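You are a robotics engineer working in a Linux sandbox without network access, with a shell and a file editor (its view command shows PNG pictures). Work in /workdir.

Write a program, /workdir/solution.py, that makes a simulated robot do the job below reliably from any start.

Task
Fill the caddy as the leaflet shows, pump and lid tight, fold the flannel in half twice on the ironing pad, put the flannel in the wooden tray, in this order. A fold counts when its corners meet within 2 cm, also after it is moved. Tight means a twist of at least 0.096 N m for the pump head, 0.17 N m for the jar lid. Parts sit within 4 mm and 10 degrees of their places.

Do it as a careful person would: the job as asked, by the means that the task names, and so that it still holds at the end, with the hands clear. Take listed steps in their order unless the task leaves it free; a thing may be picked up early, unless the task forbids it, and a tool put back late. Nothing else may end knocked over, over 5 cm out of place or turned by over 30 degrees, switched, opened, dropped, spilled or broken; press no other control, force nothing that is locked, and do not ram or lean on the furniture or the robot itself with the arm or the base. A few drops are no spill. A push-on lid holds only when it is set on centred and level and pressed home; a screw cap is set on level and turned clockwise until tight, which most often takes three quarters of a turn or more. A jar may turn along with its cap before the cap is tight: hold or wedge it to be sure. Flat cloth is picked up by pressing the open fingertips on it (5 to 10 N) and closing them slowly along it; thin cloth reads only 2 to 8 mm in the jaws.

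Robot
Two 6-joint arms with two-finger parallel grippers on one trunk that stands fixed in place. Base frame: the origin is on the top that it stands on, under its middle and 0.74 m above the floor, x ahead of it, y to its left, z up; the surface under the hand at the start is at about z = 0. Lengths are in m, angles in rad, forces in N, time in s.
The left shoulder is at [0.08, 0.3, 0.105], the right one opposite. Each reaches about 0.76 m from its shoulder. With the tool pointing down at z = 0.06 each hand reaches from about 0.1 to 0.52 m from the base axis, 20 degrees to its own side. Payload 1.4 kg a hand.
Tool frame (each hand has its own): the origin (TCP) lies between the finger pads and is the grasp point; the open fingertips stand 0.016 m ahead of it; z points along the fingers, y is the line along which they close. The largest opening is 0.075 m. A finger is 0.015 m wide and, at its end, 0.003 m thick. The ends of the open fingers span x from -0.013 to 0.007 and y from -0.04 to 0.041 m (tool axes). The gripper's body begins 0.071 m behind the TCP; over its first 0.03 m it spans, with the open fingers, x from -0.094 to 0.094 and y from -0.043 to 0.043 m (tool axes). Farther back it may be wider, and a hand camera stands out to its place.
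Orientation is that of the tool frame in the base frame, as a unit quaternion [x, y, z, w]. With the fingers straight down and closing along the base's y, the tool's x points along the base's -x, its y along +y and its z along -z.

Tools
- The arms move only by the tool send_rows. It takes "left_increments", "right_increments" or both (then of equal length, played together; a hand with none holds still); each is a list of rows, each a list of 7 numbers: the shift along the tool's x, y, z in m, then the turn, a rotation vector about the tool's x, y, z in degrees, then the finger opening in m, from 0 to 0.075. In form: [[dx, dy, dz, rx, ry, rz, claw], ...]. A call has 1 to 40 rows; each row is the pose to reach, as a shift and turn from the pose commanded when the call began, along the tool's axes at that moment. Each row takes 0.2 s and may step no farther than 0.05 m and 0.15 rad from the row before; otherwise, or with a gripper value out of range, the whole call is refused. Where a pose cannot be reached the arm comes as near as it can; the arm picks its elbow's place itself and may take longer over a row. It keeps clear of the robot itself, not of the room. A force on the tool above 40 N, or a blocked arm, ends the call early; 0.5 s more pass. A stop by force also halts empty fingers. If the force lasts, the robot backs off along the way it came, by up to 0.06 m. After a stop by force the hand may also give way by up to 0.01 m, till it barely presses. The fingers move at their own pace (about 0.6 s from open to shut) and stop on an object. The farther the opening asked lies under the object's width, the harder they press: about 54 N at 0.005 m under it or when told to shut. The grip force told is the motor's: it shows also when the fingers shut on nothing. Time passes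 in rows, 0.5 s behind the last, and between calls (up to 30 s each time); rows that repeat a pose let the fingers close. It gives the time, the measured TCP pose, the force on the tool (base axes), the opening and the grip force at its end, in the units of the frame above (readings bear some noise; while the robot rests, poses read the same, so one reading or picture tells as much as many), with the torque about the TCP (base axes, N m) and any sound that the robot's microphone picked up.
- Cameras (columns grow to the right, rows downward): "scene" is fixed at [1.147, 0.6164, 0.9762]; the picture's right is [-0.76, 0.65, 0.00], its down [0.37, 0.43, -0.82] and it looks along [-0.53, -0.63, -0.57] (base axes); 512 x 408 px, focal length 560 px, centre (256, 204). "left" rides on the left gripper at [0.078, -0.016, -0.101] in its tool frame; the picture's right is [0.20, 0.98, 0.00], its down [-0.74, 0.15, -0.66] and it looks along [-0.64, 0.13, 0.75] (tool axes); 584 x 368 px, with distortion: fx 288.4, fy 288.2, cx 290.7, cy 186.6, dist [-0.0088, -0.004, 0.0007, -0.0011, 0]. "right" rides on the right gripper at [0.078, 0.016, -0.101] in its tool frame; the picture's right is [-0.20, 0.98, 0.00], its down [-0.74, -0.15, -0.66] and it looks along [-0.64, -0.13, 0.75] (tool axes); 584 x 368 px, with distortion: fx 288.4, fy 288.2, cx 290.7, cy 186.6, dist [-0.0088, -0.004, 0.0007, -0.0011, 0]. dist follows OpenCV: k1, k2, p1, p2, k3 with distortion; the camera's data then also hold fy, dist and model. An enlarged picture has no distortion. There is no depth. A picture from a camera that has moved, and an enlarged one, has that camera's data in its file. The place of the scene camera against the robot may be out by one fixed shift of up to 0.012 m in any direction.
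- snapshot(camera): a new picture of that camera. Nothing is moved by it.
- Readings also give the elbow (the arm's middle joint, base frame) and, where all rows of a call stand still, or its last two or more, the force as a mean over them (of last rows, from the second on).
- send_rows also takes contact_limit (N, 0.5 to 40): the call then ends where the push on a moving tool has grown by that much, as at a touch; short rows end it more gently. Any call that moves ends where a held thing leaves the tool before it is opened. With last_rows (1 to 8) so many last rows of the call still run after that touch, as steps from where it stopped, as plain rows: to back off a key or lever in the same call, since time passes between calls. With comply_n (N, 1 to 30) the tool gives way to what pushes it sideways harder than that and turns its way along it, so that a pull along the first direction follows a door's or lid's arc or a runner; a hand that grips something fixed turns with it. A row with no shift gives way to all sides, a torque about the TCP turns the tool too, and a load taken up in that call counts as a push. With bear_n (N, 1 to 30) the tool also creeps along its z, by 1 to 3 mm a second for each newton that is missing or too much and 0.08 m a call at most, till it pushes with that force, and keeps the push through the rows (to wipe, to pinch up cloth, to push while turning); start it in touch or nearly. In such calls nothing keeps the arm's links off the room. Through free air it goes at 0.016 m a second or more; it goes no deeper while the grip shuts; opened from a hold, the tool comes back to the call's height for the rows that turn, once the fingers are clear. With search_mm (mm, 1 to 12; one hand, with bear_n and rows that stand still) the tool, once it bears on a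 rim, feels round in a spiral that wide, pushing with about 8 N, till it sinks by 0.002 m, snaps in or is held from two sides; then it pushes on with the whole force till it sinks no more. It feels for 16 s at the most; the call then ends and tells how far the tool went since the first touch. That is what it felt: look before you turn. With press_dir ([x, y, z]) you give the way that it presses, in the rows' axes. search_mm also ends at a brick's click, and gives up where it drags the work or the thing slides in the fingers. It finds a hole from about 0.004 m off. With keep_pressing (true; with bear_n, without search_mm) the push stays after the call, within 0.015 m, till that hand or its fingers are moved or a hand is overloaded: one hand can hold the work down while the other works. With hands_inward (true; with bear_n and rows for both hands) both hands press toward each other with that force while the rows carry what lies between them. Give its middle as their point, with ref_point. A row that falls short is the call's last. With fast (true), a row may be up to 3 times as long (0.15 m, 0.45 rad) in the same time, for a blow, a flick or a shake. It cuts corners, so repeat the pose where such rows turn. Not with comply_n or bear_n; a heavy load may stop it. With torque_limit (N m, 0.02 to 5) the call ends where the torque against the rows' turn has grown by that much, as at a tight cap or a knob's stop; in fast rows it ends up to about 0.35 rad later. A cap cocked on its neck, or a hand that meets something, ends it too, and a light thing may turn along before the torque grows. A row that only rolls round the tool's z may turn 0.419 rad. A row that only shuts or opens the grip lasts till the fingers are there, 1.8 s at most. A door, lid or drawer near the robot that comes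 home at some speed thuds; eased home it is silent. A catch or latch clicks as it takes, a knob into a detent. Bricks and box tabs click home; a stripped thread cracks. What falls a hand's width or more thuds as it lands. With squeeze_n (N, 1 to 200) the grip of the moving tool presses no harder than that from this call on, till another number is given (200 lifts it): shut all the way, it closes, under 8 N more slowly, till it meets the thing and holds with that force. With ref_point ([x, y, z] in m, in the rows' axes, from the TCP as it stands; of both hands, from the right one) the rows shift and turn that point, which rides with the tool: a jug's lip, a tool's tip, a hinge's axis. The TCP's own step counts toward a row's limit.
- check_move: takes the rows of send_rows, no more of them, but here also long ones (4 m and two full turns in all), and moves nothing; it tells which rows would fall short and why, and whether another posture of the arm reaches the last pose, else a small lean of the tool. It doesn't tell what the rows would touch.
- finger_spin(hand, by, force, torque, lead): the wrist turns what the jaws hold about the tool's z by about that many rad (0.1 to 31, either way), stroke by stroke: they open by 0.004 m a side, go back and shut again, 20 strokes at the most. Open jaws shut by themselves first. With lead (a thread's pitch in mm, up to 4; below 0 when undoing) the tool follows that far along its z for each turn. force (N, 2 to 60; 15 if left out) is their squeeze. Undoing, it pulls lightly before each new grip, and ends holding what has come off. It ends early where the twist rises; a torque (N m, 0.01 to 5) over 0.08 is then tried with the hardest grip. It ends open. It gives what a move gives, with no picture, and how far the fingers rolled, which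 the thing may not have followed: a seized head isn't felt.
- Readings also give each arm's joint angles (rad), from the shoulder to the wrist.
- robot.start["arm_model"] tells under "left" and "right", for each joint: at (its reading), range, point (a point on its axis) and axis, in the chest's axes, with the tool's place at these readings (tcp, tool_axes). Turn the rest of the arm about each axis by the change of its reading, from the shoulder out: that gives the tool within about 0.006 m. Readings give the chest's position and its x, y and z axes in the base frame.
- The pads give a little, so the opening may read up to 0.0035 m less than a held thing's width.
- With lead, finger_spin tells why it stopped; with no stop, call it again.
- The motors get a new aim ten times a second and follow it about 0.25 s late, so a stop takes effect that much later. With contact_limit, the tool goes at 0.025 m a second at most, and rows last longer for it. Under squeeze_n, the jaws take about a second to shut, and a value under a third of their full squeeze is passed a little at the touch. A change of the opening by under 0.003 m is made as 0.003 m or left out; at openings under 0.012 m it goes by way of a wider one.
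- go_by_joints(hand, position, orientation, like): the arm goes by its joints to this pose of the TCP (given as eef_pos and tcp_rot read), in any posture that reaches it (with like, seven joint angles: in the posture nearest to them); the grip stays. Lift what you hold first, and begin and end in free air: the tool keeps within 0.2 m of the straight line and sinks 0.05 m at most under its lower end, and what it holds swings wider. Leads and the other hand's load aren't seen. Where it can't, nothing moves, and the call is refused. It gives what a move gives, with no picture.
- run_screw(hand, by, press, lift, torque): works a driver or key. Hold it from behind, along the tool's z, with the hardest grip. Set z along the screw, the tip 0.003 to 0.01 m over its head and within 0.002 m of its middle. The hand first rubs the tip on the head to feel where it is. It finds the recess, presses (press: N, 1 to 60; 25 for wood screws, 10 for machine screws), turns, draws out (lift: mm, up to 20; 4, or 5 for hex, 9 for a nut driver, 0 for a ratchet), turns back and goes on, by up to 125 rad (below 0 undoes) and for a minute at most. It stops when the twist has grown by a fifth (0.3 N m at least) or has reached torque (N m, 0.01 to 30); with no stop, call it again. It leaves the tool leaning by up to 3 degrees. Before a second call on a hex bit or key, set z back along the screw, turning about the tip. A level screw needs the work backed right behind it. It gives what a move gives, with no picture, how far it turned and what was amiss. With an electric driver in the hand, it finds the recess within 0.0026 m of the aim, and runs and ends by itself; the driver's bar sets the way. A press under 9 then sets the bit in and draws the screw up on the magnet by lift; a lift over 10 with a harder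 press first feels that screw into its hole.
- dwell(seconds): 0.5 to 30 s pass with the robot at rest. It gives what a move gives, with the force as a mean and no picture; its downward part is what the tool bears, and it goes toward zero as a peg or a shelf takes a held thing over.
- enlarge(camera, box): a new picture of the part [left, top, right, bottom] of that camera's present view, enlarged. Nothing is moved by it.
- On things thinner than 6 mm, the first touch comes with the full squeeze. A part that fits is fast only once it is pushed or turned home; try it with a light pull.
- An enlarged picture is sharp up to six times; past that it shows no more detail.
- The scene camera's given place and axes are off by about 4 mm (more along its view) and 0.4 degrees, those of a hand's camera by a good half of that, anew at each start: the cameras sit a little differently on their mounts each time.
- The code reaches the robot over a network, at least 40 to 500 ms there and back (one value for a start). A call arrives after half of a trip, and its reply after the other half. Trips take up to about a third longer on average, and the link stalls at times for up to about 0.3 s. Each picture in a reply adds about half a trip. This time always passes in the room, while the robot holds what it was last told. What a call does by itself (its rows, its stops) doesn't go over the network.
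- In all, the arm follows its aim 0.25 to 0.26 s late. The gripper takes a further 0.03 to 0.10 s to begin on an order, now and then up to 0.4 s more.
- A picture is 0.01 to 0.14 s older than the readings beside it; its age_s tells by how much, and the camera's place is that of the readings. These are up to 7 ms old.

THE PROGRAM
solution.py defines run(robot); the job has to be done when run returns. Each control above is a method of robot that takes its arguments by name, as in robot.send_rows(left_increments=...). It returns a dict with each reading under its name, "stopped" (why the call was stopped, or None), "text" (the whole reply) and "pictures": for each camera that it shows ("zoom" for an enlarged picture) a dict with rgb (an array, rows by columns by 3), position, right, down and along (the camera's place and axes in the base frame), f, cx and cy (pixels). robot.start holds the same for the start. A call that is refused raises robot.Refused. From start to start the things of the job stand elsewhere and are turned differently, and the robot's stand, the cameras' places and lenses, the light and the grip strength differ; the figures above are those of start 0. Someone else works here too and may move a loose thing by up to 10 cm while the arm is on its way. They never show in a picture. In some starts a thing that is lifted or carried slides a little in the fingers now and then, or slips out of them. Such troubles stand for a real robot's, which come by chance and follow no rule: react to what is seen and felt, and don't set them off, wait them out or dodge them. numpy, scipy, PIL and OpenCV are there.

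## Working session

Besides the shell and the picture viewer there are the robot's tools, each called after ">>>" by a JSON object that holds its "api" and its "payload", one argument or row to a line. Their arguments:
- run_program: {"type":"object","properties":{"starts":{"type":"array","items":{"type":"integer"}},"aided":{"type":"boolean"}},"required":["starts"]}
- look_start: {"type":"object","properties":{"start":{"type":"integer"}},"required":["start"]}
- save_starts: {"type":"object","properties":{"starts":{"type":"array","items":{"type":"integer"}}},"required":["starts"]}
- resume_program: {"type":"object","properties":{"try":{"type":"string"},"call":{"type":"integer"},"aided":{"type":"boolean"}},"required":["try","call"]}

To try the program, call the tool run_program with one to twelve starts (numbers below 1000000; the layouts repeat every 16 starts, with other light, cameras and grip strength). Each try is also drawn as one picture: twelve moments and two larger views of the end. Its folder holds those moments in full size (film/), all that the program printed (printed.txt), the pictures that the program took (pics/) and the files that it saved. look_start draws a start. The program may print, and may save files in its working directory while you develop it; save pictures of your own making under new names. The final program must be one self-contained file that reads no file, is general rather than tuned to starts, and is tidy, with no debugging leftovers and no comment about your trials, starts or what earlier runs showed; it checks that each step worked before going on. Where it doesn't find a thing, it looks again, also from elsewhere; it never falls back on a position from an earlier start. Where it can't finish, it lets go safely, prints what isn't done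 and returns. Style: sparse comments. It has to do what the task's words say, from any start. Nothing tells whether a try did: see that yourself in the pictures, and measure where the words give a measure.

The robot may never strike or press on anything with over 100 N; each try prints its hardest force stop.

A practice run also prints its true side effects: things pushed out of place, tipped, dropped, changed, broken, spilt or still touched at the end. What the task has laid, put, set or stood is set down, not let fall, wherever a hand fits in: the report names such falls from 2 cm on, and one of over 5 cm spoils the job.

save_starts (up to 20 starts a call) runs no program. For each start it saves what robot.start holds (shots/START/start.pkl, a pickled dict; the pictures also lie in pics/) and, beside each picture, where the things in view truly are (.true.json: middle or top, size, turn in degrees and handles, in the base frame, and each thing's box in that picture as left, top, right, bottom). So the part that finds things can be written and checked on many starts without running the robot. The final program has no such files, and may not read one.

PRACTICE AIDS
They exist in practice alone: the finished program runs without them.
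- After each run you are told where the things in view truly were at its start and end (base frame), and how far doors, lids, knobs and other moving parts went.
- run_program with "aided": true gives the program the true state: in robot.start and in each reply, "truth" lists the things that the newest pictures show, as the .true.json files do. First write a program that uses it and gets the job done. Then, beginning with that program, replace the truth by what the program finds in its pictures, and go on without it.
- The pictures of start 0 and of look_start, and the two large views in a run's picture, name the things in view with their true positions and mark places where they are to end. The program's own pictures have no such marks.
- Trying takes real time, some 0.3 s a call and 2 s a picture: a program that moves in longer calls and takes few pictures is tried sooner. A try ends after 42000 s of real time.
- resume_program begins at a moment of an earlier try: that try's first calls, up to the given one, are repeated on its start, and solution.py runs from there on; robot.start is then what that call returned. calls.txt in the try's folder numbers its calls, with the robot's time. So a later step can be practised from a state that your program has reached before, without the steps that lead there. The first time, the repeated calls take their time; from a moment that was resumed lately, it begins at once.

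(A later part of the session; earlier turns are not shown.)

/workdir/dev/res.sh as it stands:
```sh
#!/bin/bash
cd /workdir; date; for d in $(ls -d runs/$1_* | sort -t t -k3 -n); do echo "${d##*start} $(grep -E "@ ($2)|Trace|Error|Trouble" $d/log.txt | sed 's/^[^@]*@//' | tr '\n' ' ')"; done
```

```bash
cd /workdir; cat src/p7_job.py
```

```text
# ---------------------------------------------------------------- the caddy

PITCHES = np.arange(0, 61, 7.5) * DEG
APPROACH = 45 * MM
GOOD_GAP = 8 * MM
Grip = namedtuple('Grip', 'merit tool way pitch side width')
# A cap sinks on its thread over that angle; the push keeps its vessel from turning along before the twist is reached.
Cap = namedtuple('Cap', 'angle sink push twist')
CAPS = {'pump': Cap(720 * DEG, 7 * MM, 22, 0.096), 'lid': Cap(540 * DEG, 5.5 * MM, 36, 0.17)}


def grip_on(height, yaw, pitch):
    """The tool, in a part's frame, with the fingertips at a height over its foot."""
    return shift(np.multiply.outer(height + 5 * np.cos(pitch) + 6 * np.sin(pitch), MM * Z)) @ aimed(yaw, pitch) @ shift(-TIP)


def lift_of(name):
    return (57 if name == 'pump' else 15) * MM


class Caddy:
    """Takes the parts to their places with one hand."""

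    def __init__(self, world, eyes, arm):
        self.world, self.eyes, self.arm = world, eyes, arm

    def views(self, focus=None):
        close = self.eyes.bench() if focus is None else self.eyes.around(focus, 0.06)
        return [self.eyes.hand(self.arm), close]

    def look(self, focus=None, touched=None):
        return self.eyes.look(self.views(focus), touched)

    def vantages(self):
        middle = place_of(self.world['caddy']) * [1, 1, 0]
        for x, y, z, yaw in ((0.08, 0.33, 0.18, -55), (0.06, 0.1, 0.19, -30), (0.15, 0.18, 0.19, -70), (0.05, 0, 0.18, -15)):
            poses = shift(middle + (x, y, z)) @ aimed(yaw * DEG, PITCHES)
            able = self.arm.clearance(poses, OPEN) > MARGIN
            if able.any():
                yield poses[able.argmax()]

    def survey(self):
        world, eyes, arm = self.world, self.eyes, self.arm
        eyes.find_caddy()
        for each in world.arms.values():
            eyes.find_fingers(each, View(each.reply['pictures'][each.name], each.lens))
        views = [eyes.bench(), View(arm.reply['pictures'][arm.name], arm.lens)]
        world.fit(views, world.align(views[1]))
        eyes.find_furniture(eyes.whole)
        eyes.find_parts(views[:1])
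        world.fit(views + [eyes.whole])
        self.find_missing()

    def find_missing(self):
        world, eyes, arm = self.world, self.eyes, self.arm
        for pose in self.vantages():
            arm.go(pose)
            views = [eyes.bench(), eyes.hand(arm)]
            eyes.look(views)
            eyes.forget_doubtful(views)
            whole = eyes.scene()
            eyes.find_furniture(whole, views[1])
            eyes.find_parts(views)
            eyes.find_parts(views[:1])
            eyes.look(views + [whole])
            if all(name in world.things for name in LOOSE):
                return
        raise Trouble('not found: ' + ', '.join(name for name in LOOSE if name not in world.things))

    def best_grip(self, name, poses, pitch, side, spare, lift):
        """Over a part's poses and the turns that make no difference, the grip that has most room."""
        part, period = PARTS[name], SHAPES[name].period % (2 * np.pi)
        yaws = np.arange(0, 2 * np.pi - 0.01, period or 7.5 * DEG) + (1 - side) * np.pi / 2
        tools = (poses.reshape(-1, 1, 4, 4) @ grip_on(part.grip, yaws, pitch)).reshape(-1, 4, 4)
        if name == 'pump' and self.world.parent[name] == 'block':
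            tools = tools[nozzle_gap(inv(poses) @ tools) > 3 * MM]
        return self.best_of(name, tools, pitch, side, min(part.widths[side] * MM + 2 * spare, OPEN), lift)

    def best_of(self, name, tools, pitch, side, width, lift):
        allow = {name: 1, PARTS[name].base: 4 * MM}
        room = self.arm.joints(raised(tools[:, None], np.array([0, lift])))[1].min(1)
        able = np.flatnonzero(room > 0.05)
        if not len(able):
            return Grip(-1, None, None, pitch, side, width)
        near = self.arm.clearance(raised(tools[able], 4 * MM), width, allow)
        order = np.argsort(-np.minimum(near, GOOD_GAP) - 0.1 * near - 6 * MM * np.minimum(room[able], 0.4))[:6]
        near, tools, room = near[order], tools[able[order]], room[able[order]]
        ways = unit(Z - np.array([0, 0.7, 9])[:, None] * tools[:, None, :3, 2])
        steps = shift(ways[:, :, None] * APPROACH * np.array([[0.4], [0.7], [1]])) @ tools[:, None, None]
        gaps = np.minimum(self.arm.clearance(steps, width, allow).min(-1), near[:, None])
        room = np.minimum(room, 0.4)[:, None] + 4 * np.minimum(self.arm.joints(steps)[1].min(-1) - 0.08, 0)
        merit = np.minimum(gaps, GOOD_GAP) + 0.1 * gaps + (6 * room - 3 * pitch - [0, 0.2, 0.4]) * MM
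        i, j = np.unravel_index(merit.argmax(), merit.shape)
        return Grip(merit[i, j], tools[i], ways[i, j], pitch, side, width)

    def taking(self, name, poses, pitch, side):
        return self.best_grip(name, poses, pitch, side, 6 * MM, lift_of(name))

    def leaving(self, name, poses, pitch, side):
        return self.best_grip(name, poses, pitch, side, 3.5 * MM, (PARTS[name].depth + 22) * MM)

    def seat(self, name):
        T = self.world[PARTS[name].base] @ seat_of(name)
        return upright(T)

    def plan(self, name):
        """The grip to take a part with, and the spot to set it down on first if no grip gets it home."""
        kinds = [(pitch, side) for side in range(len(PARTS[name].widths)) for pitch in PITCHES]
        takes = [self.taking(name, upright(self.world[name]), *kind) for kind in kinds]
        leaves = [self.leaving(name, self.seat(name), *kind) for kind in kinds]
        take, leave = max(zip(takes, leaves), key=lambda pair: sum(np.sort([grip.merit for grip in pair]) * (1, 0.2)))
        direct = min(take.merit, leave.merit)
        if direct < 4 * MM:
            for skew in (0, 10 * DEG, 18 * DEG):
                if skew and SHAPES[name].period == np.pi:
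                    turned = upright(self.world[name]) @ turn(Z, np.array([-skew, skew]))
                    takes += [self.best_grip(name, turned, *kind, 9 * MM, 15 * MM) for kind in kinds]
                first = max(takes, key=lambda grip: grip.merit)
                if first.merit > 6 * MM:
                    break
            merit, spot = self.spot(name, first, [grip for grip in leaves if grip.merit > max(direct + MM, 0)])
            if min(merit, first.merit) > max(direct + MM, 0):
                return first, spot
        if direct < 0:
            raise Trouble('there is no room to handle the ' + name)
        return take, None

    def spot(self, name, first, seconds):
        """A free spot among the parts where one grip can be changed for another."""
        spots = shift(RANDOM.uniform((0.08, -0.17, 0), (0.26, 0.17, 0), (2500, 3))) @ upright(self.world['caddy'])
        spots = spots @ turn(Z, RANDOM.uniform(0, np.pi, len(spots)))
        footprint = SHAPES[name].skin[::4] * [1, 1, 0] + 15 * MM * Z
        spots = spots[self.world.distance(carry(spots, footprint), {name: 1}).min(1) > 9 * MM]
        best = -1, None
        for second in seconds:
            yaws = np.pi * np.arange(2) + (1 - second.side) * np.pi / 2
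            tools = raised(spots[:, None] @ grip_on(PARTS[name].grip, yaws, second.pitch), APPROACH)
            for T in spots[self.arm.joints(tools)[1].max(1) > 0.05][:30]:
                merit = second.merit + 3 * MM
                for grip in (second, first):
                    merit = min(merit, self.taking(name, T, grip.pitch, grip.side).merit) if merit > best[0] else merit
                best = (merit, T) if merit > best[0] else best
        return best

    def grasp(self, name, grip):
        """Closes the fingers on the part, unless it turns out to stand elsewhere."""
        world, arm, part = self.world, self.arm, PARTS[name]
        hold = inv(upright(world[name])) @ grip.tool

        def tools(*away):
            return shift(np.outer(away, grip.way) * MM) @ upright(world[name]) @ hold

        def high():
            return (arm.tip - tips(tools(0)[0])) @ grip.way

        arm.claw = grip.width
        arm.go(shift(APPROACH * grip.way) @ grip.tool)
        if self.look():
            return False
        stroke = arm.stroke(tools(13)[0], grip.way)
        if not self.look(world[name]):
            for away in (1, 0, 0, 0):
                stroke(tools(away)[0])
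                if abs(high()) < 2 * MM:
                    break
            if abs(high()) < 3 * MM:
                arm.jaws(0, part.squeeze)
        if not part.widths[grip.side] * MM - 5 * MM < arm.width < grip.width - 7 * MM:
            absent = arm.width < 5 * MM and not world.parent[name]
            arm.jaws(grip.width)
            self.withdraw(name)
            if name not in self.look() and absent:
                world.forget(name)
                self.find_missing()
            return False
        held = inv(arm.pose) @ world[name]
        skew = wrap(np.arctan2(held[1, 1], held[1, 0]), np.pi / 2) * (SHAPES[name].period == np.pi)
        held = held @ turn(Z, 0.7 * skew)
        held[1, 3] -= carry(held, part.grip * MM * Z[None])[0, 1]
        world.set(name, held, spread(1, (1, 1, 1 + abs(skew) / DEG / 2)), arm.name)
        arm.held = name
        return True

    def holding(self, T):
        """The tool poses that put the held part at T."""
        return T @ inv(self.world.value[self.arm.held])

    def bring(self, part, target):
        """Carries the held part to its target and lowers it until it rests there."""
        arm = self.arm

        def over(height):
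            return self.holding(raised(target(), height * MM))

        for _ in range(3):
            arm.go(over(part.depth + 19))
            if not self.look():
                break
        if part.depth > part.rim:
            stroke = arm.stroke(over(part.depth + 9))
            self.look(target())
            stroke(over(part.depth + 6))
            arm.drive(arm.joints(paced(straight(arm.pose, over(part.rim + 14)), 8 * MM))[0] + arm.lag, True)
        for _ in range(4):
            stroke = arm.stroke(over(part.rim + 9))
            self.look(target())
            stroke(over(part.rim + 4))
            if self.lower(part, target):
                return
            arm.glide(raised(arm.pose, 8 * MM), 4 * MM, 0)
        raise Trouble('the %s does not go into its place' % arm.held)

    def lower(self, part, target):
        """Presses the held part down; where it stays on the rim, rolls it round there until it drops in."""
        world, arm = self.world, self.arm

        def height():
            return (inv(target()) @ world[arm.held])[2, 3] / MM

        def press(T, forces, lag=0):
            path = raised(T, np.linspace(0, min(target()[2, 3] - T[2, 3], 0), len(forces)))
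            arm.bear(self.holding(path), place_of(target()), down(forces), lag)

        press(raised(target(), (part.rim + 2) * MM), (0, 0.5, 1, 2, 3, 3), arm.lag)
        for lean in (7, 9, 5, None):
            if not part.rim or height() < part.rim - min(0.55 * part.rim, 3.5 if lean else 2):
                press(upright(world[arm.held]), (3, 4, 4, 4, 2, 0))
                self.look(target(), 'caddy')
                most = max(2.8, 0 if lean else part.rim - 2) if part.base else 8
                if height() < most and tilt_of(world[arm.held]) < 5 * DEG:
                    return True
            if not (part.rim and lean):
                return False
            self.stir(part, target, lean * DEG)
            self.look(target(), 'caddy')

    def tipped(self, part, target, ways, leans):
        """The tool poses that tip the held part toward these ways on the rim, as far as there is room."""
        arm, T = self.arm, raised(target(), part.rim * MM)
        shares = np.linspace(0, 1, 5)[:, None, None]

        def poses(turns):
            return self.holding(shift(place_of(T)) @ small(np.concatenate([0 * turns, turns], -1)) @ turn(Z, yaw_of(T)))

        turns = np.cross(Z, ways) * leans[:, None]
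        gaps = arm.clearance(raised(poses(shares * turns), 4 * MM), arm.width, {part.base: 1})
        share = (np.cumprod(gaps > min(gaps[0, 0] - MM, 2 * MM), 0).sum(0) - 1) / 4
        share = (share + 0.25 * abs(np.subtract.outer(np.arange(len(share)), np.arange(len(share))))).min(1)
        return poses(share[:, None] * turns)

    def stir(self, part, target, lean):
        """Rolls the held part round on the rim and pushes it toward its low side, which catches in the opening."""
        ways = turn(Z, RANDOM.uniform(0, 7) + 0.4 * np.arange(34))[:, :3, 0]
        size = np.interp(np.arange(34), (-1, 3, 20, 31), (0, 1, 1, 0))
        forces = 2.2 * np.sqrt(size)[:, None] * ways + down([4.5] * 32 + [3, 1])
        self.arm.bear(raised(self.tipped(part, target, ways, lean * size), -2 * MM), place_of(target()) + part.rim * MM * Z, forces)

    def release(self, grip, T, base):
        """Lets go of the part, which now stands at T, and draws the hand back."""
        name, self.arm.held = self.arm.held, None
        self.arm.jaws(grip.width)
        self.world.put(name, T, spread((1, 1, 0.5), (0.5, 0.5, 2)) if base else spread((2, 2, 0.03), (0.02, 0.02, 3)), base)
        self.withdraw(name)

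    def withdraw(self, name):
        T = self.arm.pose
        way = self.best_of(name, T[None], 0, 0, self.arm.width, 0).way
        move({self.arm: [shift(APPROACH * (-T[:3, 2] if way is None else way)) @ T]}, 10 * MM)

    def twist(self, angle, push):
        """Turns the held cap clockwise while bearing down on it; tells the twist that it took, or None if stopped."""
        world, arm = self.world, self.arm
        cap = world[arm.held]
        axis = shift(place_of(self.seat(arm.held)) * [1, 1, 0] + cap[2, 3] * Z) @ turn(Z, yaw_of(cap))
        ramp = np.linspace(0, 1, 4 + int(push / 4))[1:]
        path = paced(self.holding(axis @ turn(Z, np.linspace(0, -angle, 200))), angle=0.085)
        start = self.holding(cap @ small(np.outer(ramp, between(cap, axis))))
        point = place_of(axis) + (PARTS[arm.held].grip + 8) * MM * Z
        if not arm.bear(np.vstack([start, path]), point, down(push * np.r_[ramp, np.ones(len(path))])):
            return None
        twist = arm.reply[arm.name + '_torque'][2]
        arm.bear(np.array([arm.pose] * len(ramp)), point, down(push * (1 - ramp)))
        return twist

    def screw(self, name, angle, grip):
        """Turns the held cap stroke by stroke till it is tight."""
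        cap = CAPS[name]
        turned, best, push = 0, 0, cap.push
        for _ in range(24):
            if grip:
                firm = turned + angle > 0.9 * cap.angle and angle > 50 * DEG
                twist = self.twist(angle, push if firm else 8)
                if twist is None:
                    push *= 0.9
                else:
                    turned += angle
                    best = max(best, twist) if firm and turned > cap.angle else best
                self.leave_cap(name, grip, turned / cap.angle)
                if turned > 1.1 * cap.angle + 60 * DEG and best > cap.twist + 0.04:
                    return
            angle, grip = self.take_cap(name)
        raise Trouble('the %s does not get tight' % name)

    def point_nozzle(self):
        """Turns the bottle by its tight pump till the nozzle points ahead, if three strokes can do it."""
        def askew():
            return (yaw_of(inv(self.world['caddy']) @ self.world['pump']) + 8 * DEG) % (2 * np.pi) - 8 * DEG

        for strokes in (3, 2, 1):
            if 8 * DEG < askew() < strokes * 150 * DEG:
                angle, grip = self.take_cap('pump')
                if grip:
                    self.twist(min(angle, askew()), 8)
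                    self.leave_cap('pump', grip, 1)

    def take_cap(self, name):
        """Takes hold of a seated cap; gives the angle that it can be turned by, and the grip, or None."""
        angle, grip = self.sweep(name, PITCHES[1:7])
        if angle < 20 * DEG:
            angle, grip = self.sweep(name, PITCHES[1:], give=2.5 * MM)
        with suppress(Trouble):
            if grip and self.grasp(name, grip):
                return angle, grip
        self.look(self.world[name])
        return 0, None

    def leave_cap(self, name, grip, share):
        """Lets go of a cap that is screwed on by that share of its thread."""
        T = raised(self.seat(name), -CAPS[name].sink * min(share, 1))
        self.release(grip, shift(place_of(T)) @ turn(Z, yaw_of(self.world[name])), PARTS[name].base)
        if name == 'pump' and share >= 1:
            move({self.arm: [raised(self.arm.pose, 30 * MM)]})
        self.look(touched='caddy')
        if name == 'pump' and share >= 1:
            self.eyes.find_nozzle(self.views(self.world[name]))

    def sweep(self, name, pitches, gripped=False, give=0):
        """The grip on a seated cap from which the hand can turn it farthest, and how far."""
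        T, yaws = shift(place_of(self.seat(name))), np.arange(-180, 180, 5) * DEG
        width, best = (70 if name == 'pump' else 62) * MM, (0, None)
        for pitch in pitches:
            tools = T @ grip_on(PARTS[name].grip, yaws, pitch)
            gap = self.arm.clearance(tools, width, {name: 1, PARTS[name].base: 4 * MM})
            clear = (gap > 5 * MM - give) & (self.arm.joints(raised(tools, 4 * MM))[1] > 0.06)
            free = nozzle_gap(inv(self.world[name]) @ tools) > 3 * MM - give if name == 'pump' and not gripped else clear
            lift = (PARTS[name].depth + 22) * MM if gripped else 0
            for i in sorted(np.flatnonzero(clear & free), key=lambda i: -np.argmin(clear[i::-1])):
                angle = 5 * DEG * (np.argmin(clear[i::-1]) - 1)
                grip = self.best_of(name, tools[i:i + 1], pitch, 0, width, lift) if angle > best[0] else None
                if grip and grip.merit > 4 * MM - give:
                    best = angle, grip
        return best

    def facing(self, name, place, grip):
        """The target for the held part, turned about its axis to suit the grip."""
        spin = yaw_of(inv(place()) @ grip.tool @ self.world.value[name])
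        spin -= wrap(spin, np.pi) * (SHAPES[name].period == np.pi)
        return lambda: place() @ turn(Z, spin)

    def set_down(self, name, take, spot):
        """Puts the held part on a free spot of the table, or the pump back into its block."""
        leave = self.leaving(name, spot, take.pitch, take.side)
        leave = take if leave.tool is None else leave
        target = self.facing(name, lambda: spot, leave)
        self.bring(PARTS[name]._replace(base=None, depth=50 * (name == 'pump'), rim=0), target)
        self.release(leave, target(), 'block' if name == 'pump' else None)

    def put_in(self, name, take):
        """Puts the held part in its place; tells whether it is seen to sit there."""
        part = PARTS[name]
        angle, leave = self.sweep(name, [take.pitch], True) if name in CAPS else (0, None)
        leave = leave or self.leaving(name, self.seat(name), take.pitch, take.side)
        target = self.facing(name, lambda: self.seat(name), leave)
        try:
            self.bring(part, target)
        except Trouble:
            if name == 'pump' and norm(place_of(inv(target()) @ self.world[name])) < 40 * MM:
                self.release(leave, self.world[name], part.base)
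            raise
        if name in CAPS:
            self.screw(name, angle, leave)
            if name == 'pump':
                self.point_nozzle()
        else:
            self.release(leave, target(), part.base)
            self.look(target(), name)
        off = inv(target()) @ self.world[name]
        if name not in CAPS and max(norm(place_of(off)), off[2, 3] + 0.03 * tilt_of(off)) > 3.3 * MM:
            return False
        level = shift(place_of(off) * [1, 1, name in CAPS]) @ turn(Z, yaw_of(off))
        self.world.put(name, target() @ level, spread((0.7, 0.7, 0.15), (0.2, 0.2, 2)), part.base)
        return True

    def find_lost(self, name):
        """Looks for a part that has left the hand, in its place if it was near that, else on the table."""
        world, arm = self.world, self.arm
        arm.held, seat = None, self.seat(name)
        near = norm(place_of(world[name]) - place_of(seat)) < 30 * MM
        world.put(name, shift(place_of(seat)) @ turn(Z, yaw_of(world[name])), spread(2, 3), PARTS[name].base)
        arm.jaws(min(PARTS[name].widths[0] * MM + 8 * MM, OPEN))
        move({arm: [raised(arm.pose, 0.05)]})
        arm.jaws(OPEN)
        views = self.views(seat)
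        self.eyes.look(views)
        if not near or self.eyes.agreement(views, [name])[0] < 0.55:
            world.forget(name)
            self.find_missing()

    def give_up(self):
        """Lowers a part that is still in the hand till it stands on something, and lets it go."""
        arm, name = self.arm, self.arm.held
        if name:
            arm.held, T = None, self.world[name]
            heights = np.linspace(0, -T[2, 3], 4 + int(T[2, 3] / (8 * MM)))
            arm.drive(arm.joints(raised(arm.pose, heights))[0], True)
            self.world.put(name, self.world[name], spread(3, 5))
            arm.jaws(min(arm.width + 8 * MM, OPEN))
            self.withdraw(name)

    def install(self, name):
        """Takes a part to its place, by way of a free spot where the grip has to be changed."""
        world, arm, reason = self.world, self.arm, 'the %s does not stay in its place' % name
        origin = upright(world[name])
        for _ in range(8):
            try:
                take, spot = self.plan(name)
                if not self.grasp(name, take):
                    continue
                if name == 'pump' or world[name][2, 3] < 3 * MM:
                    origin = shift(place_of(world[name]) * [1, 1, name == 'pump']) @ turn(Z, yaw_of(world[name]))
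                arm.glide(raised(arm.pose, lift_of(name)), 15 * MM)
                if spot is not None:
                    self.set_down(name, take, spot)
                    self.look(spot)
                elif self.put_in(name, take):
                    return
            except Trouble as error:
                reason = str(error)
                if isinstance(error, Slip):
                    self.find_lost(name)
                elif name in CAPS and world.parent[name] == PARTS[name].base:
                    break
                elif arm.held:
                    self.set_down(name, take, origin)
                self.look()
        raise Trouble(reason)


def nozzle_gap(tools):
    """How far fingers that hold the pump's collar, at these poses in its frame, keep off its nozzle."""
    P = carry(inv(tools), np.linspace(12, 28, 5)[:, None] * MM * X + 35.5 * MM * Z) / MM
    P[..., 1] = abs(P[..., 1]) - 15.3
    return np.min([convex(piece)(P) for piece in FINGER], axis=(0, 2)) * MM - 3 * MM
```

```bash
cd /workdir; cat src/p8_cloth.py src/p9_run.py
```

```text
# ---------------------------------------------------------------- the flannel
# u runs away from the robot and v to its left, both along the cloth's sides.

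SIDE = 0.282
SPAN = 0.207
SKEW = 0
PAD = 0.1645
OVERHANG = 0.023
LAST = 40
WALL = -40
DRAG = 0.03


def heading(direction):
    return np.arctan2(direction[1], direction[0])


def at_height(p, z):
    return p * [1, 1, 0] + z * MM * Z


def arc(A, B):
    """Poses that carry a hem over from A to B without dragging the cloth below."""
    shares = np.linspace(0, 1, 7)[1:, None]
    shares = 0.6 * shares + 0.2 * (1 - np.cos(np.pi * shares))
    rise = 0.035 * (np.sin(np.pi * shares) + 1 - abs(2 * shares - 1))
    return posed(A @ small(shares * between(A, B)), tips(A) + shares * (tips(B) - tips(A)) + rise * Z)


class Outline:
    """The flannel's outline in a view, where no arm is in front of it."""

    def __init__(self, view):
        fine = cv2.resize(view.purple, None, fx=2, fy=2, interpolation=cv2.INTER_CUBIC)
        if not view.cloth.any():
            raise Trouble('the flannel is not in sight')
        level = max(0.3 * np.median(view.purple[view.cloth]), 0.05)
        patches = cv2.findContours((fine > level).astype(np.uint8), cv2.RETR_EXTERNAL, cv2.CHAIN_APPROX_NONE)[0]
        least = max([1000] + [0.15 * cv2.contourArea(patch) for patch in patches])
        patches = [(patch[:, 0] - 0.5) / 2 for patch in patches if cv2.contourArea(patch) > least]
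        if not patches:
            raise Trouble('the flannel is not in sight')
        uv = np.array([np.vstack([np.roll(patch, k, 0) for patch in patches]) for k in (0, 6, -6)])
        self.eye, self.open = place_of(view.T), ~view.look_up(view.covered, uv[0])
        self.rays = np.dstack([(uv - view.centre) / view.f, np.ones(uv.shape[:2])]) @ view.T[:3, :3].T

    def points(self, z):
        return self.eye + self.rays * (z * MM - self.eye[2]) / self.rays[..., 2:]

    def extent(self, u, low, high):
        """The least rectangle round it: its middle, its axis nearest to u, and its sizes along and across that."""
        P = np.array([self.points(z)[0, self.open | (self.open.mean() < 0.3)] for z in (low, high)])
        angle = cv2.minAreaRect(P[0, :, :2].astype(np.float32) / MM)[2] * DEG
        axes = turn(Z, heading(u) + wrap(angle - heading(u), np.pi / 2))[:3, :3]
        first, last = (P @ axes).min(1).max(0), (P @ axes).max(1).min(0)
        return at_height(axes @ (first + last) / 2, 0), axes[:, 0], (last - first)[:2]

    def beyond(self, point, outward, low, high, reach=0.035):
        """How far outward of the point the side beside it lies; a side that faces the camera shows its low edge."""
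        P = self.points(low if (self.eye - point) @ outward > 0 else high) - point
        beside = (abs(P[0] @ np.cross(Z, outward)) < 15 * MM) & (abs(P[0] @ outward) < reach)
        beside &= self.open & (abs(unit(P[1] - P[2]) @ outward) < 0.5)
        return np.median(P[0, beside] @ outward) if beside.sum() > 10 else 0

    def corner(self, guess, inward, insets, high, reach=0.035):
        """A corner near the guess, from where its two sides lie at these distances from it."""
        for _ in range(2):
            for a, b, inset in zip(inward, inward[::-1], insets):
                guess = guess - a * self.beyond(guess + inset * MM * b, -a, 23.5, high, reach)
        return at_height(guess, 0)


class Flannel:
    """Folds the flannel toward the robot with both hands, then from right to left, and takes it to the tray."""

    def __init__(self, world, eyes, right, left):
        self.world, self.eyes, self.right, self.left = world, eyes, right, left
        self.u = X

    @property
    def axes(self):
        return self.u, np.cross(Z, self.u)

    def look(self, arm):
        self.eyes.look([self.eyes.hand(arm), self.eyes.around(self.world['pad'], 0.19)])

    def outline(self, *names):
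        corners = [carry(self.world[name], 1.15 * SHAPES[name].points) for name in names]
        view = self.eyes.zoom(np.vstack(corners + [points + 0.04 * Z for points in corners]))
        self.world.aim(view)
        return Outline(view)

    def drift(self, name, least=4 * MM):
        """How the pad or the tray has been moved since the last look, or None."""
        before = self.world[name]
        self.eyes.look([self.eyes.around(before, 0.21)])
        after = self.world[name]
        if norm(place_of(after) - place_of(before)) > least:
            return shift(place_of(after)) @ turn(Z, wrap(yaw_of(after) - yaw_of(before), np.pi / 2)) @ shift(-place_of(before))

    def level(self, arm, p, yaw, room=0.25):
        """Fingertips level at p and closing across the bearing yaw, as upright as the joints allow."""
        poses = posed(aimed(heading(self.u) + yaw * DEG, np.arange(0, 46, 2) * DEG), p)
        rooms = [arm.joints(poses @ shift(side * Y))[1] for side in (-0.03, 0, 0.03)]
        return poses[np.minimum(np.min(rooms, 0), room).argmax()]

    def hover(self, arm, T, width):
        """Looks from over a pose, which tells how the arm errs there."""
        arm.claw, arm.gripping = width, False
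        arm.go(arm.within_reach(raised(T, 0.04)[None])[0])
        self.look(arm)

    def pinch(self, arm, T, width, inner, force, least):
        """Presses the open fingertips on the cloth and shuts them; the finger on the inner side keeps its place."""
        def press(rows):
            return arm.send(rows, bear_n=force, press_dir=(-arm.command[2, :3]).tolist(), squeeze_n=40)

        for force in (force, force + 1, force + 3):
            arm.glide(raised(T, 7 * MM), 8 * MM)
            arm.settle(raised(T, 6 * MM), END, 0.7 * MM, 2)
            press([[0] * 6 + [width]] * 8)
            arm.claw, arm.gripping = 0, True
            for _ in range(5):
                way = inner @ arm.command[:3, :3] / 2
                claws = np.r_[np.arange(arm.width - 8 * MM, 13 * MM, -8 * MM), 0, 0, 0]
                shifts = np.outer(arm.width + 8 * MM - np.maximum(claws - 8 * MM, 6 * MM), way)
                if press(np.c_[shifts, 0 * shifts, claws].tolist()):
                    break
            if arm.width > least * MM:
                return
            arm.jaws(width)
            arm.glide(raised(arm.pose, 0.025))
            arm.command = arm.reading
        raise Trouble('the %s hand gets no hold of the flannel' % arm.name)

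    @staticmethod
    def carry(ways, step=12 * MM, settle=0):
        arrived = move(ways, step)
        for _ in range(settle):
            if arrived and max(norm(tips(way[-1]) - arm.tip) for arm, way in ways.items()) > 1.5 * MM:
                arrived = move({arm: [posed(arm.pose, tips(way[-1]))] for arm, way in ways.items()}, trust=0.9)
        if not arrived or min(arm.width for arm in ways) < MM:
            raise Trouble('the flannel was not carried through: %s' % (next(iter(ways)).halted or 'it slipped'))

    def lift(self, arms, height):
        self.carry({arm: [raised(arm.pose, height)] for arm in arms})
        for arm in arms:
            arm.command = arm.reading

    def lay(self, goals):
        """Carries what the hands hold over to these poses, and after the pad should that be moved meanwhile."""
        self.carry({arm: arc(arm.pose, goal) for arm, goal in goals.items()}, 15 * MM, 2)
        drift = self.drift('pad')
        if drift is not None:
            self.u = drift[:3, :3] @ self.u
            self.carry({arm: [raised(goal, 0.02), raised(drift @ goal, 0.02), drift @ goal] for arm, goal in goals.items()}, settle=2)

    @staticmethod
    def let_go(arms, width, back):
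        for arm in arms:
            arm.claw, arm.gripping = width, False
        play({arm: np.array([arm.solve(arm.command)] * 3) for arm in arms})
        for arm in arms:
            move({arm: [raised(arm.pose @ shift(-away * Z), up) for away, up in ((0.03, 0.003), (back, 0.04))]})

    def give_up(self):
        """Lowers whatever cloth the hands hold, and lets it go."""
        arms = [arm for arm in (self.right, self.left) if arm.gripping]
        if arms:
            move({arm: [posed(arm.pose, at_height(arm.tip, min(arm.tip[2] / MM + 8, 50)))] for arm in arms}, trust=1)
            self.let_go(arms, 0.05, 0.04)

    def park(self, arm):
        spot, yaw = ((0.19, 0, 0), 0) if arm is self.left else ((0.14, -0.04, 0), -40)
        rest = posed(aimed(yaw * DEG, 0), at_height(arm.foot + spot, 125))
        if norm(arm.tip - tips(rest)) > 0.03:
            arm.go(arm.within_reach(rest[None])[0])

    def stand_clear(self):
        self.park(self.left)
        self.park(self.right)

    def far_grips(self):
        """The right hand takes the far side next to its corner, the left hand takes its corner on the diagonal."""
        corners = carry(self.world['flannel'], CORNERS * MM) + 25 * MM * Z
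        self.u = unit(np.cross(corners[2] - corners[3], Z))
        u, v = self.axes
        return (leaned(self.level(self.right, corners[0] + 43 * MM * v - 16 * MM * u, -90, 0.05), -u, 3),
                self.level(self.left, corners[1] - 21.5 * MM * unit(u + v), -45)), corners

    def near_grips(self, middle, held):
        """Where the hands lay the far corners on the near ones; they lean so that the corners flop outward."""
        u, v = self.axes
        spots = [middle + (length + short * MM) * u + aside * MM * v for length, short, aside in zip(held, (0, 5), (SKEW - 91, SKEW + 114))]
        tools = [posed(aimed(heading(u) - yaw * DEG, 0), at_height(p, 42)) for p, yaw in zip(spots, (90, 135))]
        return [leaned(T, T[:3, 1], 40) for T in tools]

    def first_fold(self):
        arms = right, left = self.right, self.left
        widths = 57 * MM, 67 * MM
        if 'flannel' not in self.world.things and not self.eyes.find(
                'flannel', [self.eyes.around(self.world['pad'], 0.21)], self.world['pad'] @ turn(Z, -yaw_of(self.world['pad'])), 0.1, 0.5, 0.3):
            raise Trouble('the flannel does not lie flat')
        for i, arm in enumerate(arms):
            near = self.far_grips()[1][2:].mean(0)
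            pull = np.clip(0.225 - near[0], 0.03, 0.07)
            self.hover(arm, self.near_grips(near + pull * self.u, (0.043, 0.035))[i], 0.05)
            self.hover(arm, self.far_grips()[0][i], widths[i])
        grips, (u, v) = self.far_grips()[0], self.axes
        self.world.forget('flannel')
        self.pinch(left, grips[1], widths[1], -unit(u + v), 6, 1.5)
        self.pinch(right, grips[0], widths[0], -u, 6, 1.5)
        if self.drift('pad', 8 * MM) is not None:
            raise Trouble('the pad was moved')
        self.lift(arms, 12 * MM)
        slack = SPAN - (left.tip - right.tip) @ v
        taut = {arm: shift(4 * MM * Z + side * slack / 2 * v) @ arm.pose for arm, side in zip(arms, (-1, 1))}
        self.carry({arm: [T, shift(pull * u + 4 * MM * v + 8 * MM * Z) @ T] for arm, T in taut.items()}, settle=1)
        outline = self.outline('pad')
        near = [outline.corner(arm.tip - length * MM * u - side * inset * MM * v, (u, side * v), (22, 22), 27.3, 0.015)
                for arm, length, inset, side in zip(arms, (238.5, 247.5), (38, 35), (1, -1))]
        self.u = unit(np.cross(near[1] - near[0], Z))
        goals = self.near_grips(np.mean(near, 0), [SIDE - (arm.tip - p) @ self.u for arm, p in zip(arms, near)])
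        self.carry({arm: [shift(15 * MM * Z - 20 * MM * u) @ arm.pose] for arm in arms})
        self.lay(dict(zip(arms, goals)))
        self.let_go(arms, 0.03, 0.036)

    def second_fold(self, outline, middle, size):
        arm, (u, v) = self.right, self.axes
        ends = [outline.corner(middle - size[0] / 2 * u - side * size[1] / 2 * v, (u, side * v), insets, 32.5)
                for side, insets in ((1, (22, 25)), (-1, (45, 50)))]
        self.u = unit(np.cross(ends[1] - ends[0], Z))
        u, v = self.axes

        def landing(end, held):
            return leaned(posed(aimed(heading(u), 0), at_height(end + 0.046 * u - (held + 2 * MM) * v, 50)), -v, 45)

        self.hover(arm, landing(ends[1] - 0.02 * v, 0.055), 0.05)
        grip = leaned(self.level(arm, at_height(ends[0] + 0.05 * u + 0.022 * v, 31), 0), v, 6)
        self.hover(arm, grip, OPEN)
        self.pinch(arm, grip, OPEN, v, 8, 5)
        if self.drift('pad', 8 * MM) is not None:
            raise Trouble('the pad was moved')
        self.lift([arm], 12 * MM)
        self.carry({arm: [shift(0.01 * Z - DRAG * v) @ arm.pose]})
        outline = self.outline('pad')
        end = outline.corner(ends[1] + ((arm.tip - ends[1]) @ v + 0.232) * v, (u, -v), (45, 50), 32)
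        goal = landing(end, SIDE - (end - arm.tip) @ v)
        self.carry({arm: [shift(15 * MM * Z + 20 * MM * v) @ arm.pose]})
        self.lay({arm: goal})
        self.let_go([arm], 0.03, 0.07)

    def axes_of(self, name):
        T = self.world[name]
        self.u = turn(Z, heading(self.u) + wrap(yaw_of(T) - heading(self.u), np.pi / 2))[:3, 0]
        return place_of(T), *self.axes

    def dustpan(self, lip, lean, width=OPEN):
        """The left hand leaning toward the pad, with its lower fingertip at the lip."""
        u, v = self.axes
        T = leaned(aimed(heading(u), 0), -v, lean)
        return posed(T, lip - width / 2 * T[:3, 1])

    def take_stack(self, outline):
        """Pushes the stack's open end over the pad's side into the left hand, which shuts on all its layers."""
        right, left = self.right, self.left
        pad, u, v = self.axes_of('pad')
        middle, _, size = outline.extent(u, 23.5, 42)
        fold, end = (middle + side * size[1] / 2 * v for side in (-1, 1))
        fold, end = fold - v * outline.beyond(fold, -v, 30, 36), end + v * outline.beyond(end - 0.03 * u, v, 23.5, 42)
        push = (pad - end) @ v + PAD + OVERHANG

        def lip(out, z):
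            pad = place_of(self.world['pad'])
            return at_height(middle - 0.03 * u + ((pad - middle) @ v + PAD + out * MM) * v, z)

        def pusher(along, z=28):
            return posed(aimed(heading(-v), -18 * DEG), at_height(fold + along * v, z))

        leans = np.arange(55, 34, -2)
        gaps = left.clearance(np.array([self.dustpan(lip(5.5, 11), lean) for lean in leans]), OPEN, {'pad': 1})
        lean = leans[np.minimum(gaps, 3 * MM).argmax()]
        self.hover(right, pusher(-0.025), OPEN)
        self.hover(left, self.dustpan(lip(5.5, 11), lean), OPEN)
        if norm(place_of(self.world['pad']) - pad) > 8 * MM:
            raise Trouble('the pad was moved')
        for arm, T in ((left, self.dustpan(lip(5.5, 11), lean)), (right, pusher(-0.025))):
            arm.glide(T, 10 * MM)
            arm.settle(T, END, MM, 2)
        move({right: [pusher(push - 5 * MM)]}, 6 * MM)
        self.pushed(lip(0, 0))
        move({right: [pusher(push - 0.03, 30), pusher(push - 0.05, 90)]})
        self.shut(lip, lean)
        if left.width < 8 * MM:
            raise Trouble('the left hand gets no hold of the flannel')
        self.park(right)

    def pushed(self, p):
        pass

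    def shut(self, lip, lean):
        left = self.left
        widths = np.linspace(OPEN, 0.012, 9)
        path = [self.dustpan(lip(out, z), lean, width) for out, z, width in zip(
            np.interp(range(9), (0, 2, 8), (5.5, 5, -8)), np.interp(range(9), (0, 2, 8), (14, 22, 40)), widths)]
        left.claw, left.gripping = 0, True
        left.send(np.c_[np.array(left.rows(left.joints(np.array(path))[0]))[:, :6], widths].tolist(), squeeze_n=40)
        left.jaws(0, 40)

    def to_tray(self, outline):
        """Lifts the stack by its open end and trails it down into the tray."""
        arm = self.left
        self.take_stack(outline)
        v = self.axes[1]
        self.carry({arm: [shift(0.03 * Z + 0.005 * v) @ arm.pose]})
        arm.command = arm.reading

        def over_tray(along, z, lean):
            middle, u, v = self.axes_of('tray')
            T = leaned(posed(aimed(heading(u), 0), at_height(middle - 0.028 * u + along * MM * v, z)), -v, lean)
            return posed(turn(Z, 6 * DEG) @ T, tips(T) + (along - 45) * MM * np.tan(-6 * DEG) * u)

        self.carry({arm: [posed(arm.pose, at_height(arm.tip + 0.03 * v, 150)), over_tray(-35, 160, 45)]}, 18 * MM)
        self.drift('tray')
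        self.carry({arm: [over_tray(*key) for key in ((-35, 160, 45), (-35, 120, 45), (0, 80, 45), (32, 45, LAST), (45, 22, LAST))]}, 11 * MM)
        self.let_go([arm], 0.04, 0.05)

    def square(self):
        """Pushes the stack by its fold against the tray's wall, which evens the layers at its open end."""
        arm = self.left

        def behind(along, z):
            middle, u, v = self.axes_of('tray')
            T = leaned(posed(aimed(heading(u), 0), at_height(middle - 0.018 * u + along * MM * v, z)), -v, 8)
            return arm.within_reach(T[None])[0]

        arm.claw = 2 * MM
        for _ in range(3):
            arm.go(behind(-89, 55))
            if 'tray' not in self.eyes.look([self.eyes.hand(arm), self.eyes.around(self.world['tray'], 0.15)]):
                break
        arm.stroke(behind(-89, 36))(behind(-89, 9))
        along = WALL if arm.tip[2] < 16 * MM else -71
        if along > -71:
            move({arm: [behind(along, 9)]}, 6 * MM)
        move({arm: [behind(along - 18, arm.tip[2] / MM + 1), behind(along - 20, 65)]}, 8 * MM)

    def survey(self):
        """Finds what an arm has hidden so far, with the left arm swung out of the way if need be."""
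        for bearing in (None, 60, -10, 90):
            if bearing is not None:
                self.left.go(posed(aimed(bearing * DEG, 0), at_height(self.left.foot + 0.22 * turn(Z, bearing * DEG)[:3, 0], 150)))
            if not self.missing():
                return
            self.eyes.find_furniture(self.eyes.scene())
            if not self.missing():
                return
        raise Trouble('not found: ' + ', '.join(self.missing()))

    def missing(self):
        return [name for name in ('flannel', 'pad', 'tray') if name not in self.world.things]

    def finish(self):
        """Does whichever step the flannel's outline calls for, till it lies folded in the tray."""
        world, reason, squared = self.world, 'the flannel is not in the tray', False
        self.stand_clear()
        self.survey()
        for _ in range(8):
            try:
                self.stand_clear()
                self.eyes.look([self.eyes.hand(self.right), self.eyes.scene()])
                middle = self.outline('pad', 'tray').extent(self.u, 20, 30)[0]
                place = min(('pad', 'tray'), key=lambda name: norm(place_of(world[name]) - middle))
                outline = self.outline(place)
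                middle, self.u, size = outline.extent(self.u, *((23.5, 40) if place == 'pad' else (10, 30)))
                if place == 'tray' and squared:
                    if size.max() < 0.2 and norm(place_of(world['tray']) - middle) < 0.05:
                        return
                    reason = 'the flannel does not lie folded in the tray'
                    break
                elif place == 'tray':
                    squared = True
                    self.square()
                elif size.min() > 0.21:
                    self.first_fold()
                elif size.max() > 0.21:
                    self.second_fold(outline, middle, size)
                else:
                    self.to_tray(outline)
            except Trouble as error:
                reason = str(error)
                self.give_up()
        raise Trouble(reason)




def run(robot):
    world = Map()
    eyes = Eyes(robot, world)
    right, left = Arm(robot, 'right', world), Arm(robot, 'left', world)
    caddy, flannel = Caddy(world, eyes, right), Flannel(world, eyes, right, left)
    undone = []

    def attempt(what, step, *args):
        try:
            step(*args)
            return True
        except Exception as error:
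            undone.append(what)
            print('Not done: %s (%s).' % (what, error))
            with suppress(Exception):
                caddy.give_up()
                flannel.give_up()

    if attempt('the whole job', caddy.survey):
        for name, part in PARTS.items():
            if 'the ' + part.base in undone:
                undone.append('the ' + name)
                print('Not done: the %s (its base is missing).' % name)
            else:
                attempt('the ' + name, caddy.install, name)
        attempt('the flannel', flannel.finish)
    attempt('clearing the hands', flannel.stand_clear)
```

```bash
cd /workdir; dev/res.sh 044 'END|!!|DONE' | cut -c1-1500
```

```text
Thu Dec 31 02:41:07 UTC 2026
120  !! the dish does not go into its place  !! the dish does not go into its place  !! the tealight does not go into its place [630 1300] Traceback (most recent call last): 
121  END bot[-1,1,104] pum[5,1,131] jar[-1,1,48] lid[-1,1,52] hol[1,1,39] dis[-1,-1,22] res[-1,0,33] tea[1,1,48] soa[-2,0,54] sha[1,0,87] nozzle 0 [185,-660]90 
122  !! the pump does not go into its place  !! the pump does not go into its place  END bot[-2,-1,104] pum[5,-1,145] jar[0,1,48] lid[0,1,52] hol[-1,-1,39] dis[1,0,22] res[0,0,33] tea[-2,-2,48] soa[0,0,54] sha[-2,-2,87] nozzle 20 [172,-654]91 
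123  END bot[1,0,104] pum[7,0,131] jar[1,0,48] lid[1,0,52] hol[0,1,39] dis[-2,1,22] res[-3,2,33] tea[0,1,48] soa[-3,1,54] sha[0,2,87] nozzle 1 [227,-609]93 
124  !! the dish slipped out of the hand  !! there is no room to handle the dish  !! there is no room to handle the dish  !! there is no room to handle the dish  !! there is no room to handle the dish  !! there is no room to handle the dish  !! there is no room to handle the dish  !! there is no room to handle the dish  !! there is no room to handle the dish  END bot[-2,-2,104] pum[4,-2,131] jar[-1,-1,48] lid[-1,-1,52] hol[-1,1,39] dis[721,223,-724] res[110,28,16] tea[-1,1,48] soa[273,-90,21] sha[-1,2,87] nozzle -6 [175,-652]90 
125  END bot[-1,-1,104] pum[5,-1,131] jar[1,2,48] lid[1,2,52] hol[0,1,39] dis[-1,-2,22] res[-1,-3,33] tea[-1,2,48] soa[-2,1,54] sha[-1,2,87] nozzle 0 [230,-601]91 
126  END bot[0,-1,104] pum[6,0,131] jar[1,2,48] lid[1,2,52] hol[-1,2,39] dis[-2,0,22] res[-3,-1,33] tea[-1,2,48] soa[-2,0,54] sha[-2,2,87] nozzle 3 [231,-612]90 
127  END bot[1,1,104] pum[7,1,131] jar[1,-1,48] lid[1,-1,52] hol[0,1,39] dis[0,0,22] res[0,0,33] tea[-1,1,48] soa[1,-1,54] sha[-1,2,87] nozzle -1 [180,-662]90 
128  END bot[0,1,104] pum[6,1,131] jar[0,2,48] lid[0,2,52] hol[0,0,39] dis[0,0,22] res[0,1,33] tea[-1,0,48] soa[0,0,54] sha[-1,0,87] nozzle 1 [234,-599]98 
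129  END bot[1,-1,104] pum[7,1,131] jar[1,1,48] lid[1,1,52] hol[0,1,39] dis[0,1,22] res[-1,1,33] tea[1,2,48] soa[-1,1,54] sha[0,2,87] nozzle 12 [181,-672]92 
130  !! the tealight does not go into its place  END bot[0,-1,104] pum[6,-1,131] jar[-1,1,48] lid[-1,1,52] hol[0,0,39] dis[-1,0,22] res[0,1,33] tea[-1,1,48] soa[0,1,54] sha[-1,1,87] nozzle -1 [229,-613]90 
131  !! the jar slipped out of the hand  END bot[-1,-1,104] pum[5,-1,131] jar[1,1,48] lid[1,1,52] hol[-1,-1,39] dis[-2,0,22] res[-2,1,33] tea[-2,-1,48] soa[-3,2,54] sha[-2,0,87] nozzle -3 [228,-611]90 
```

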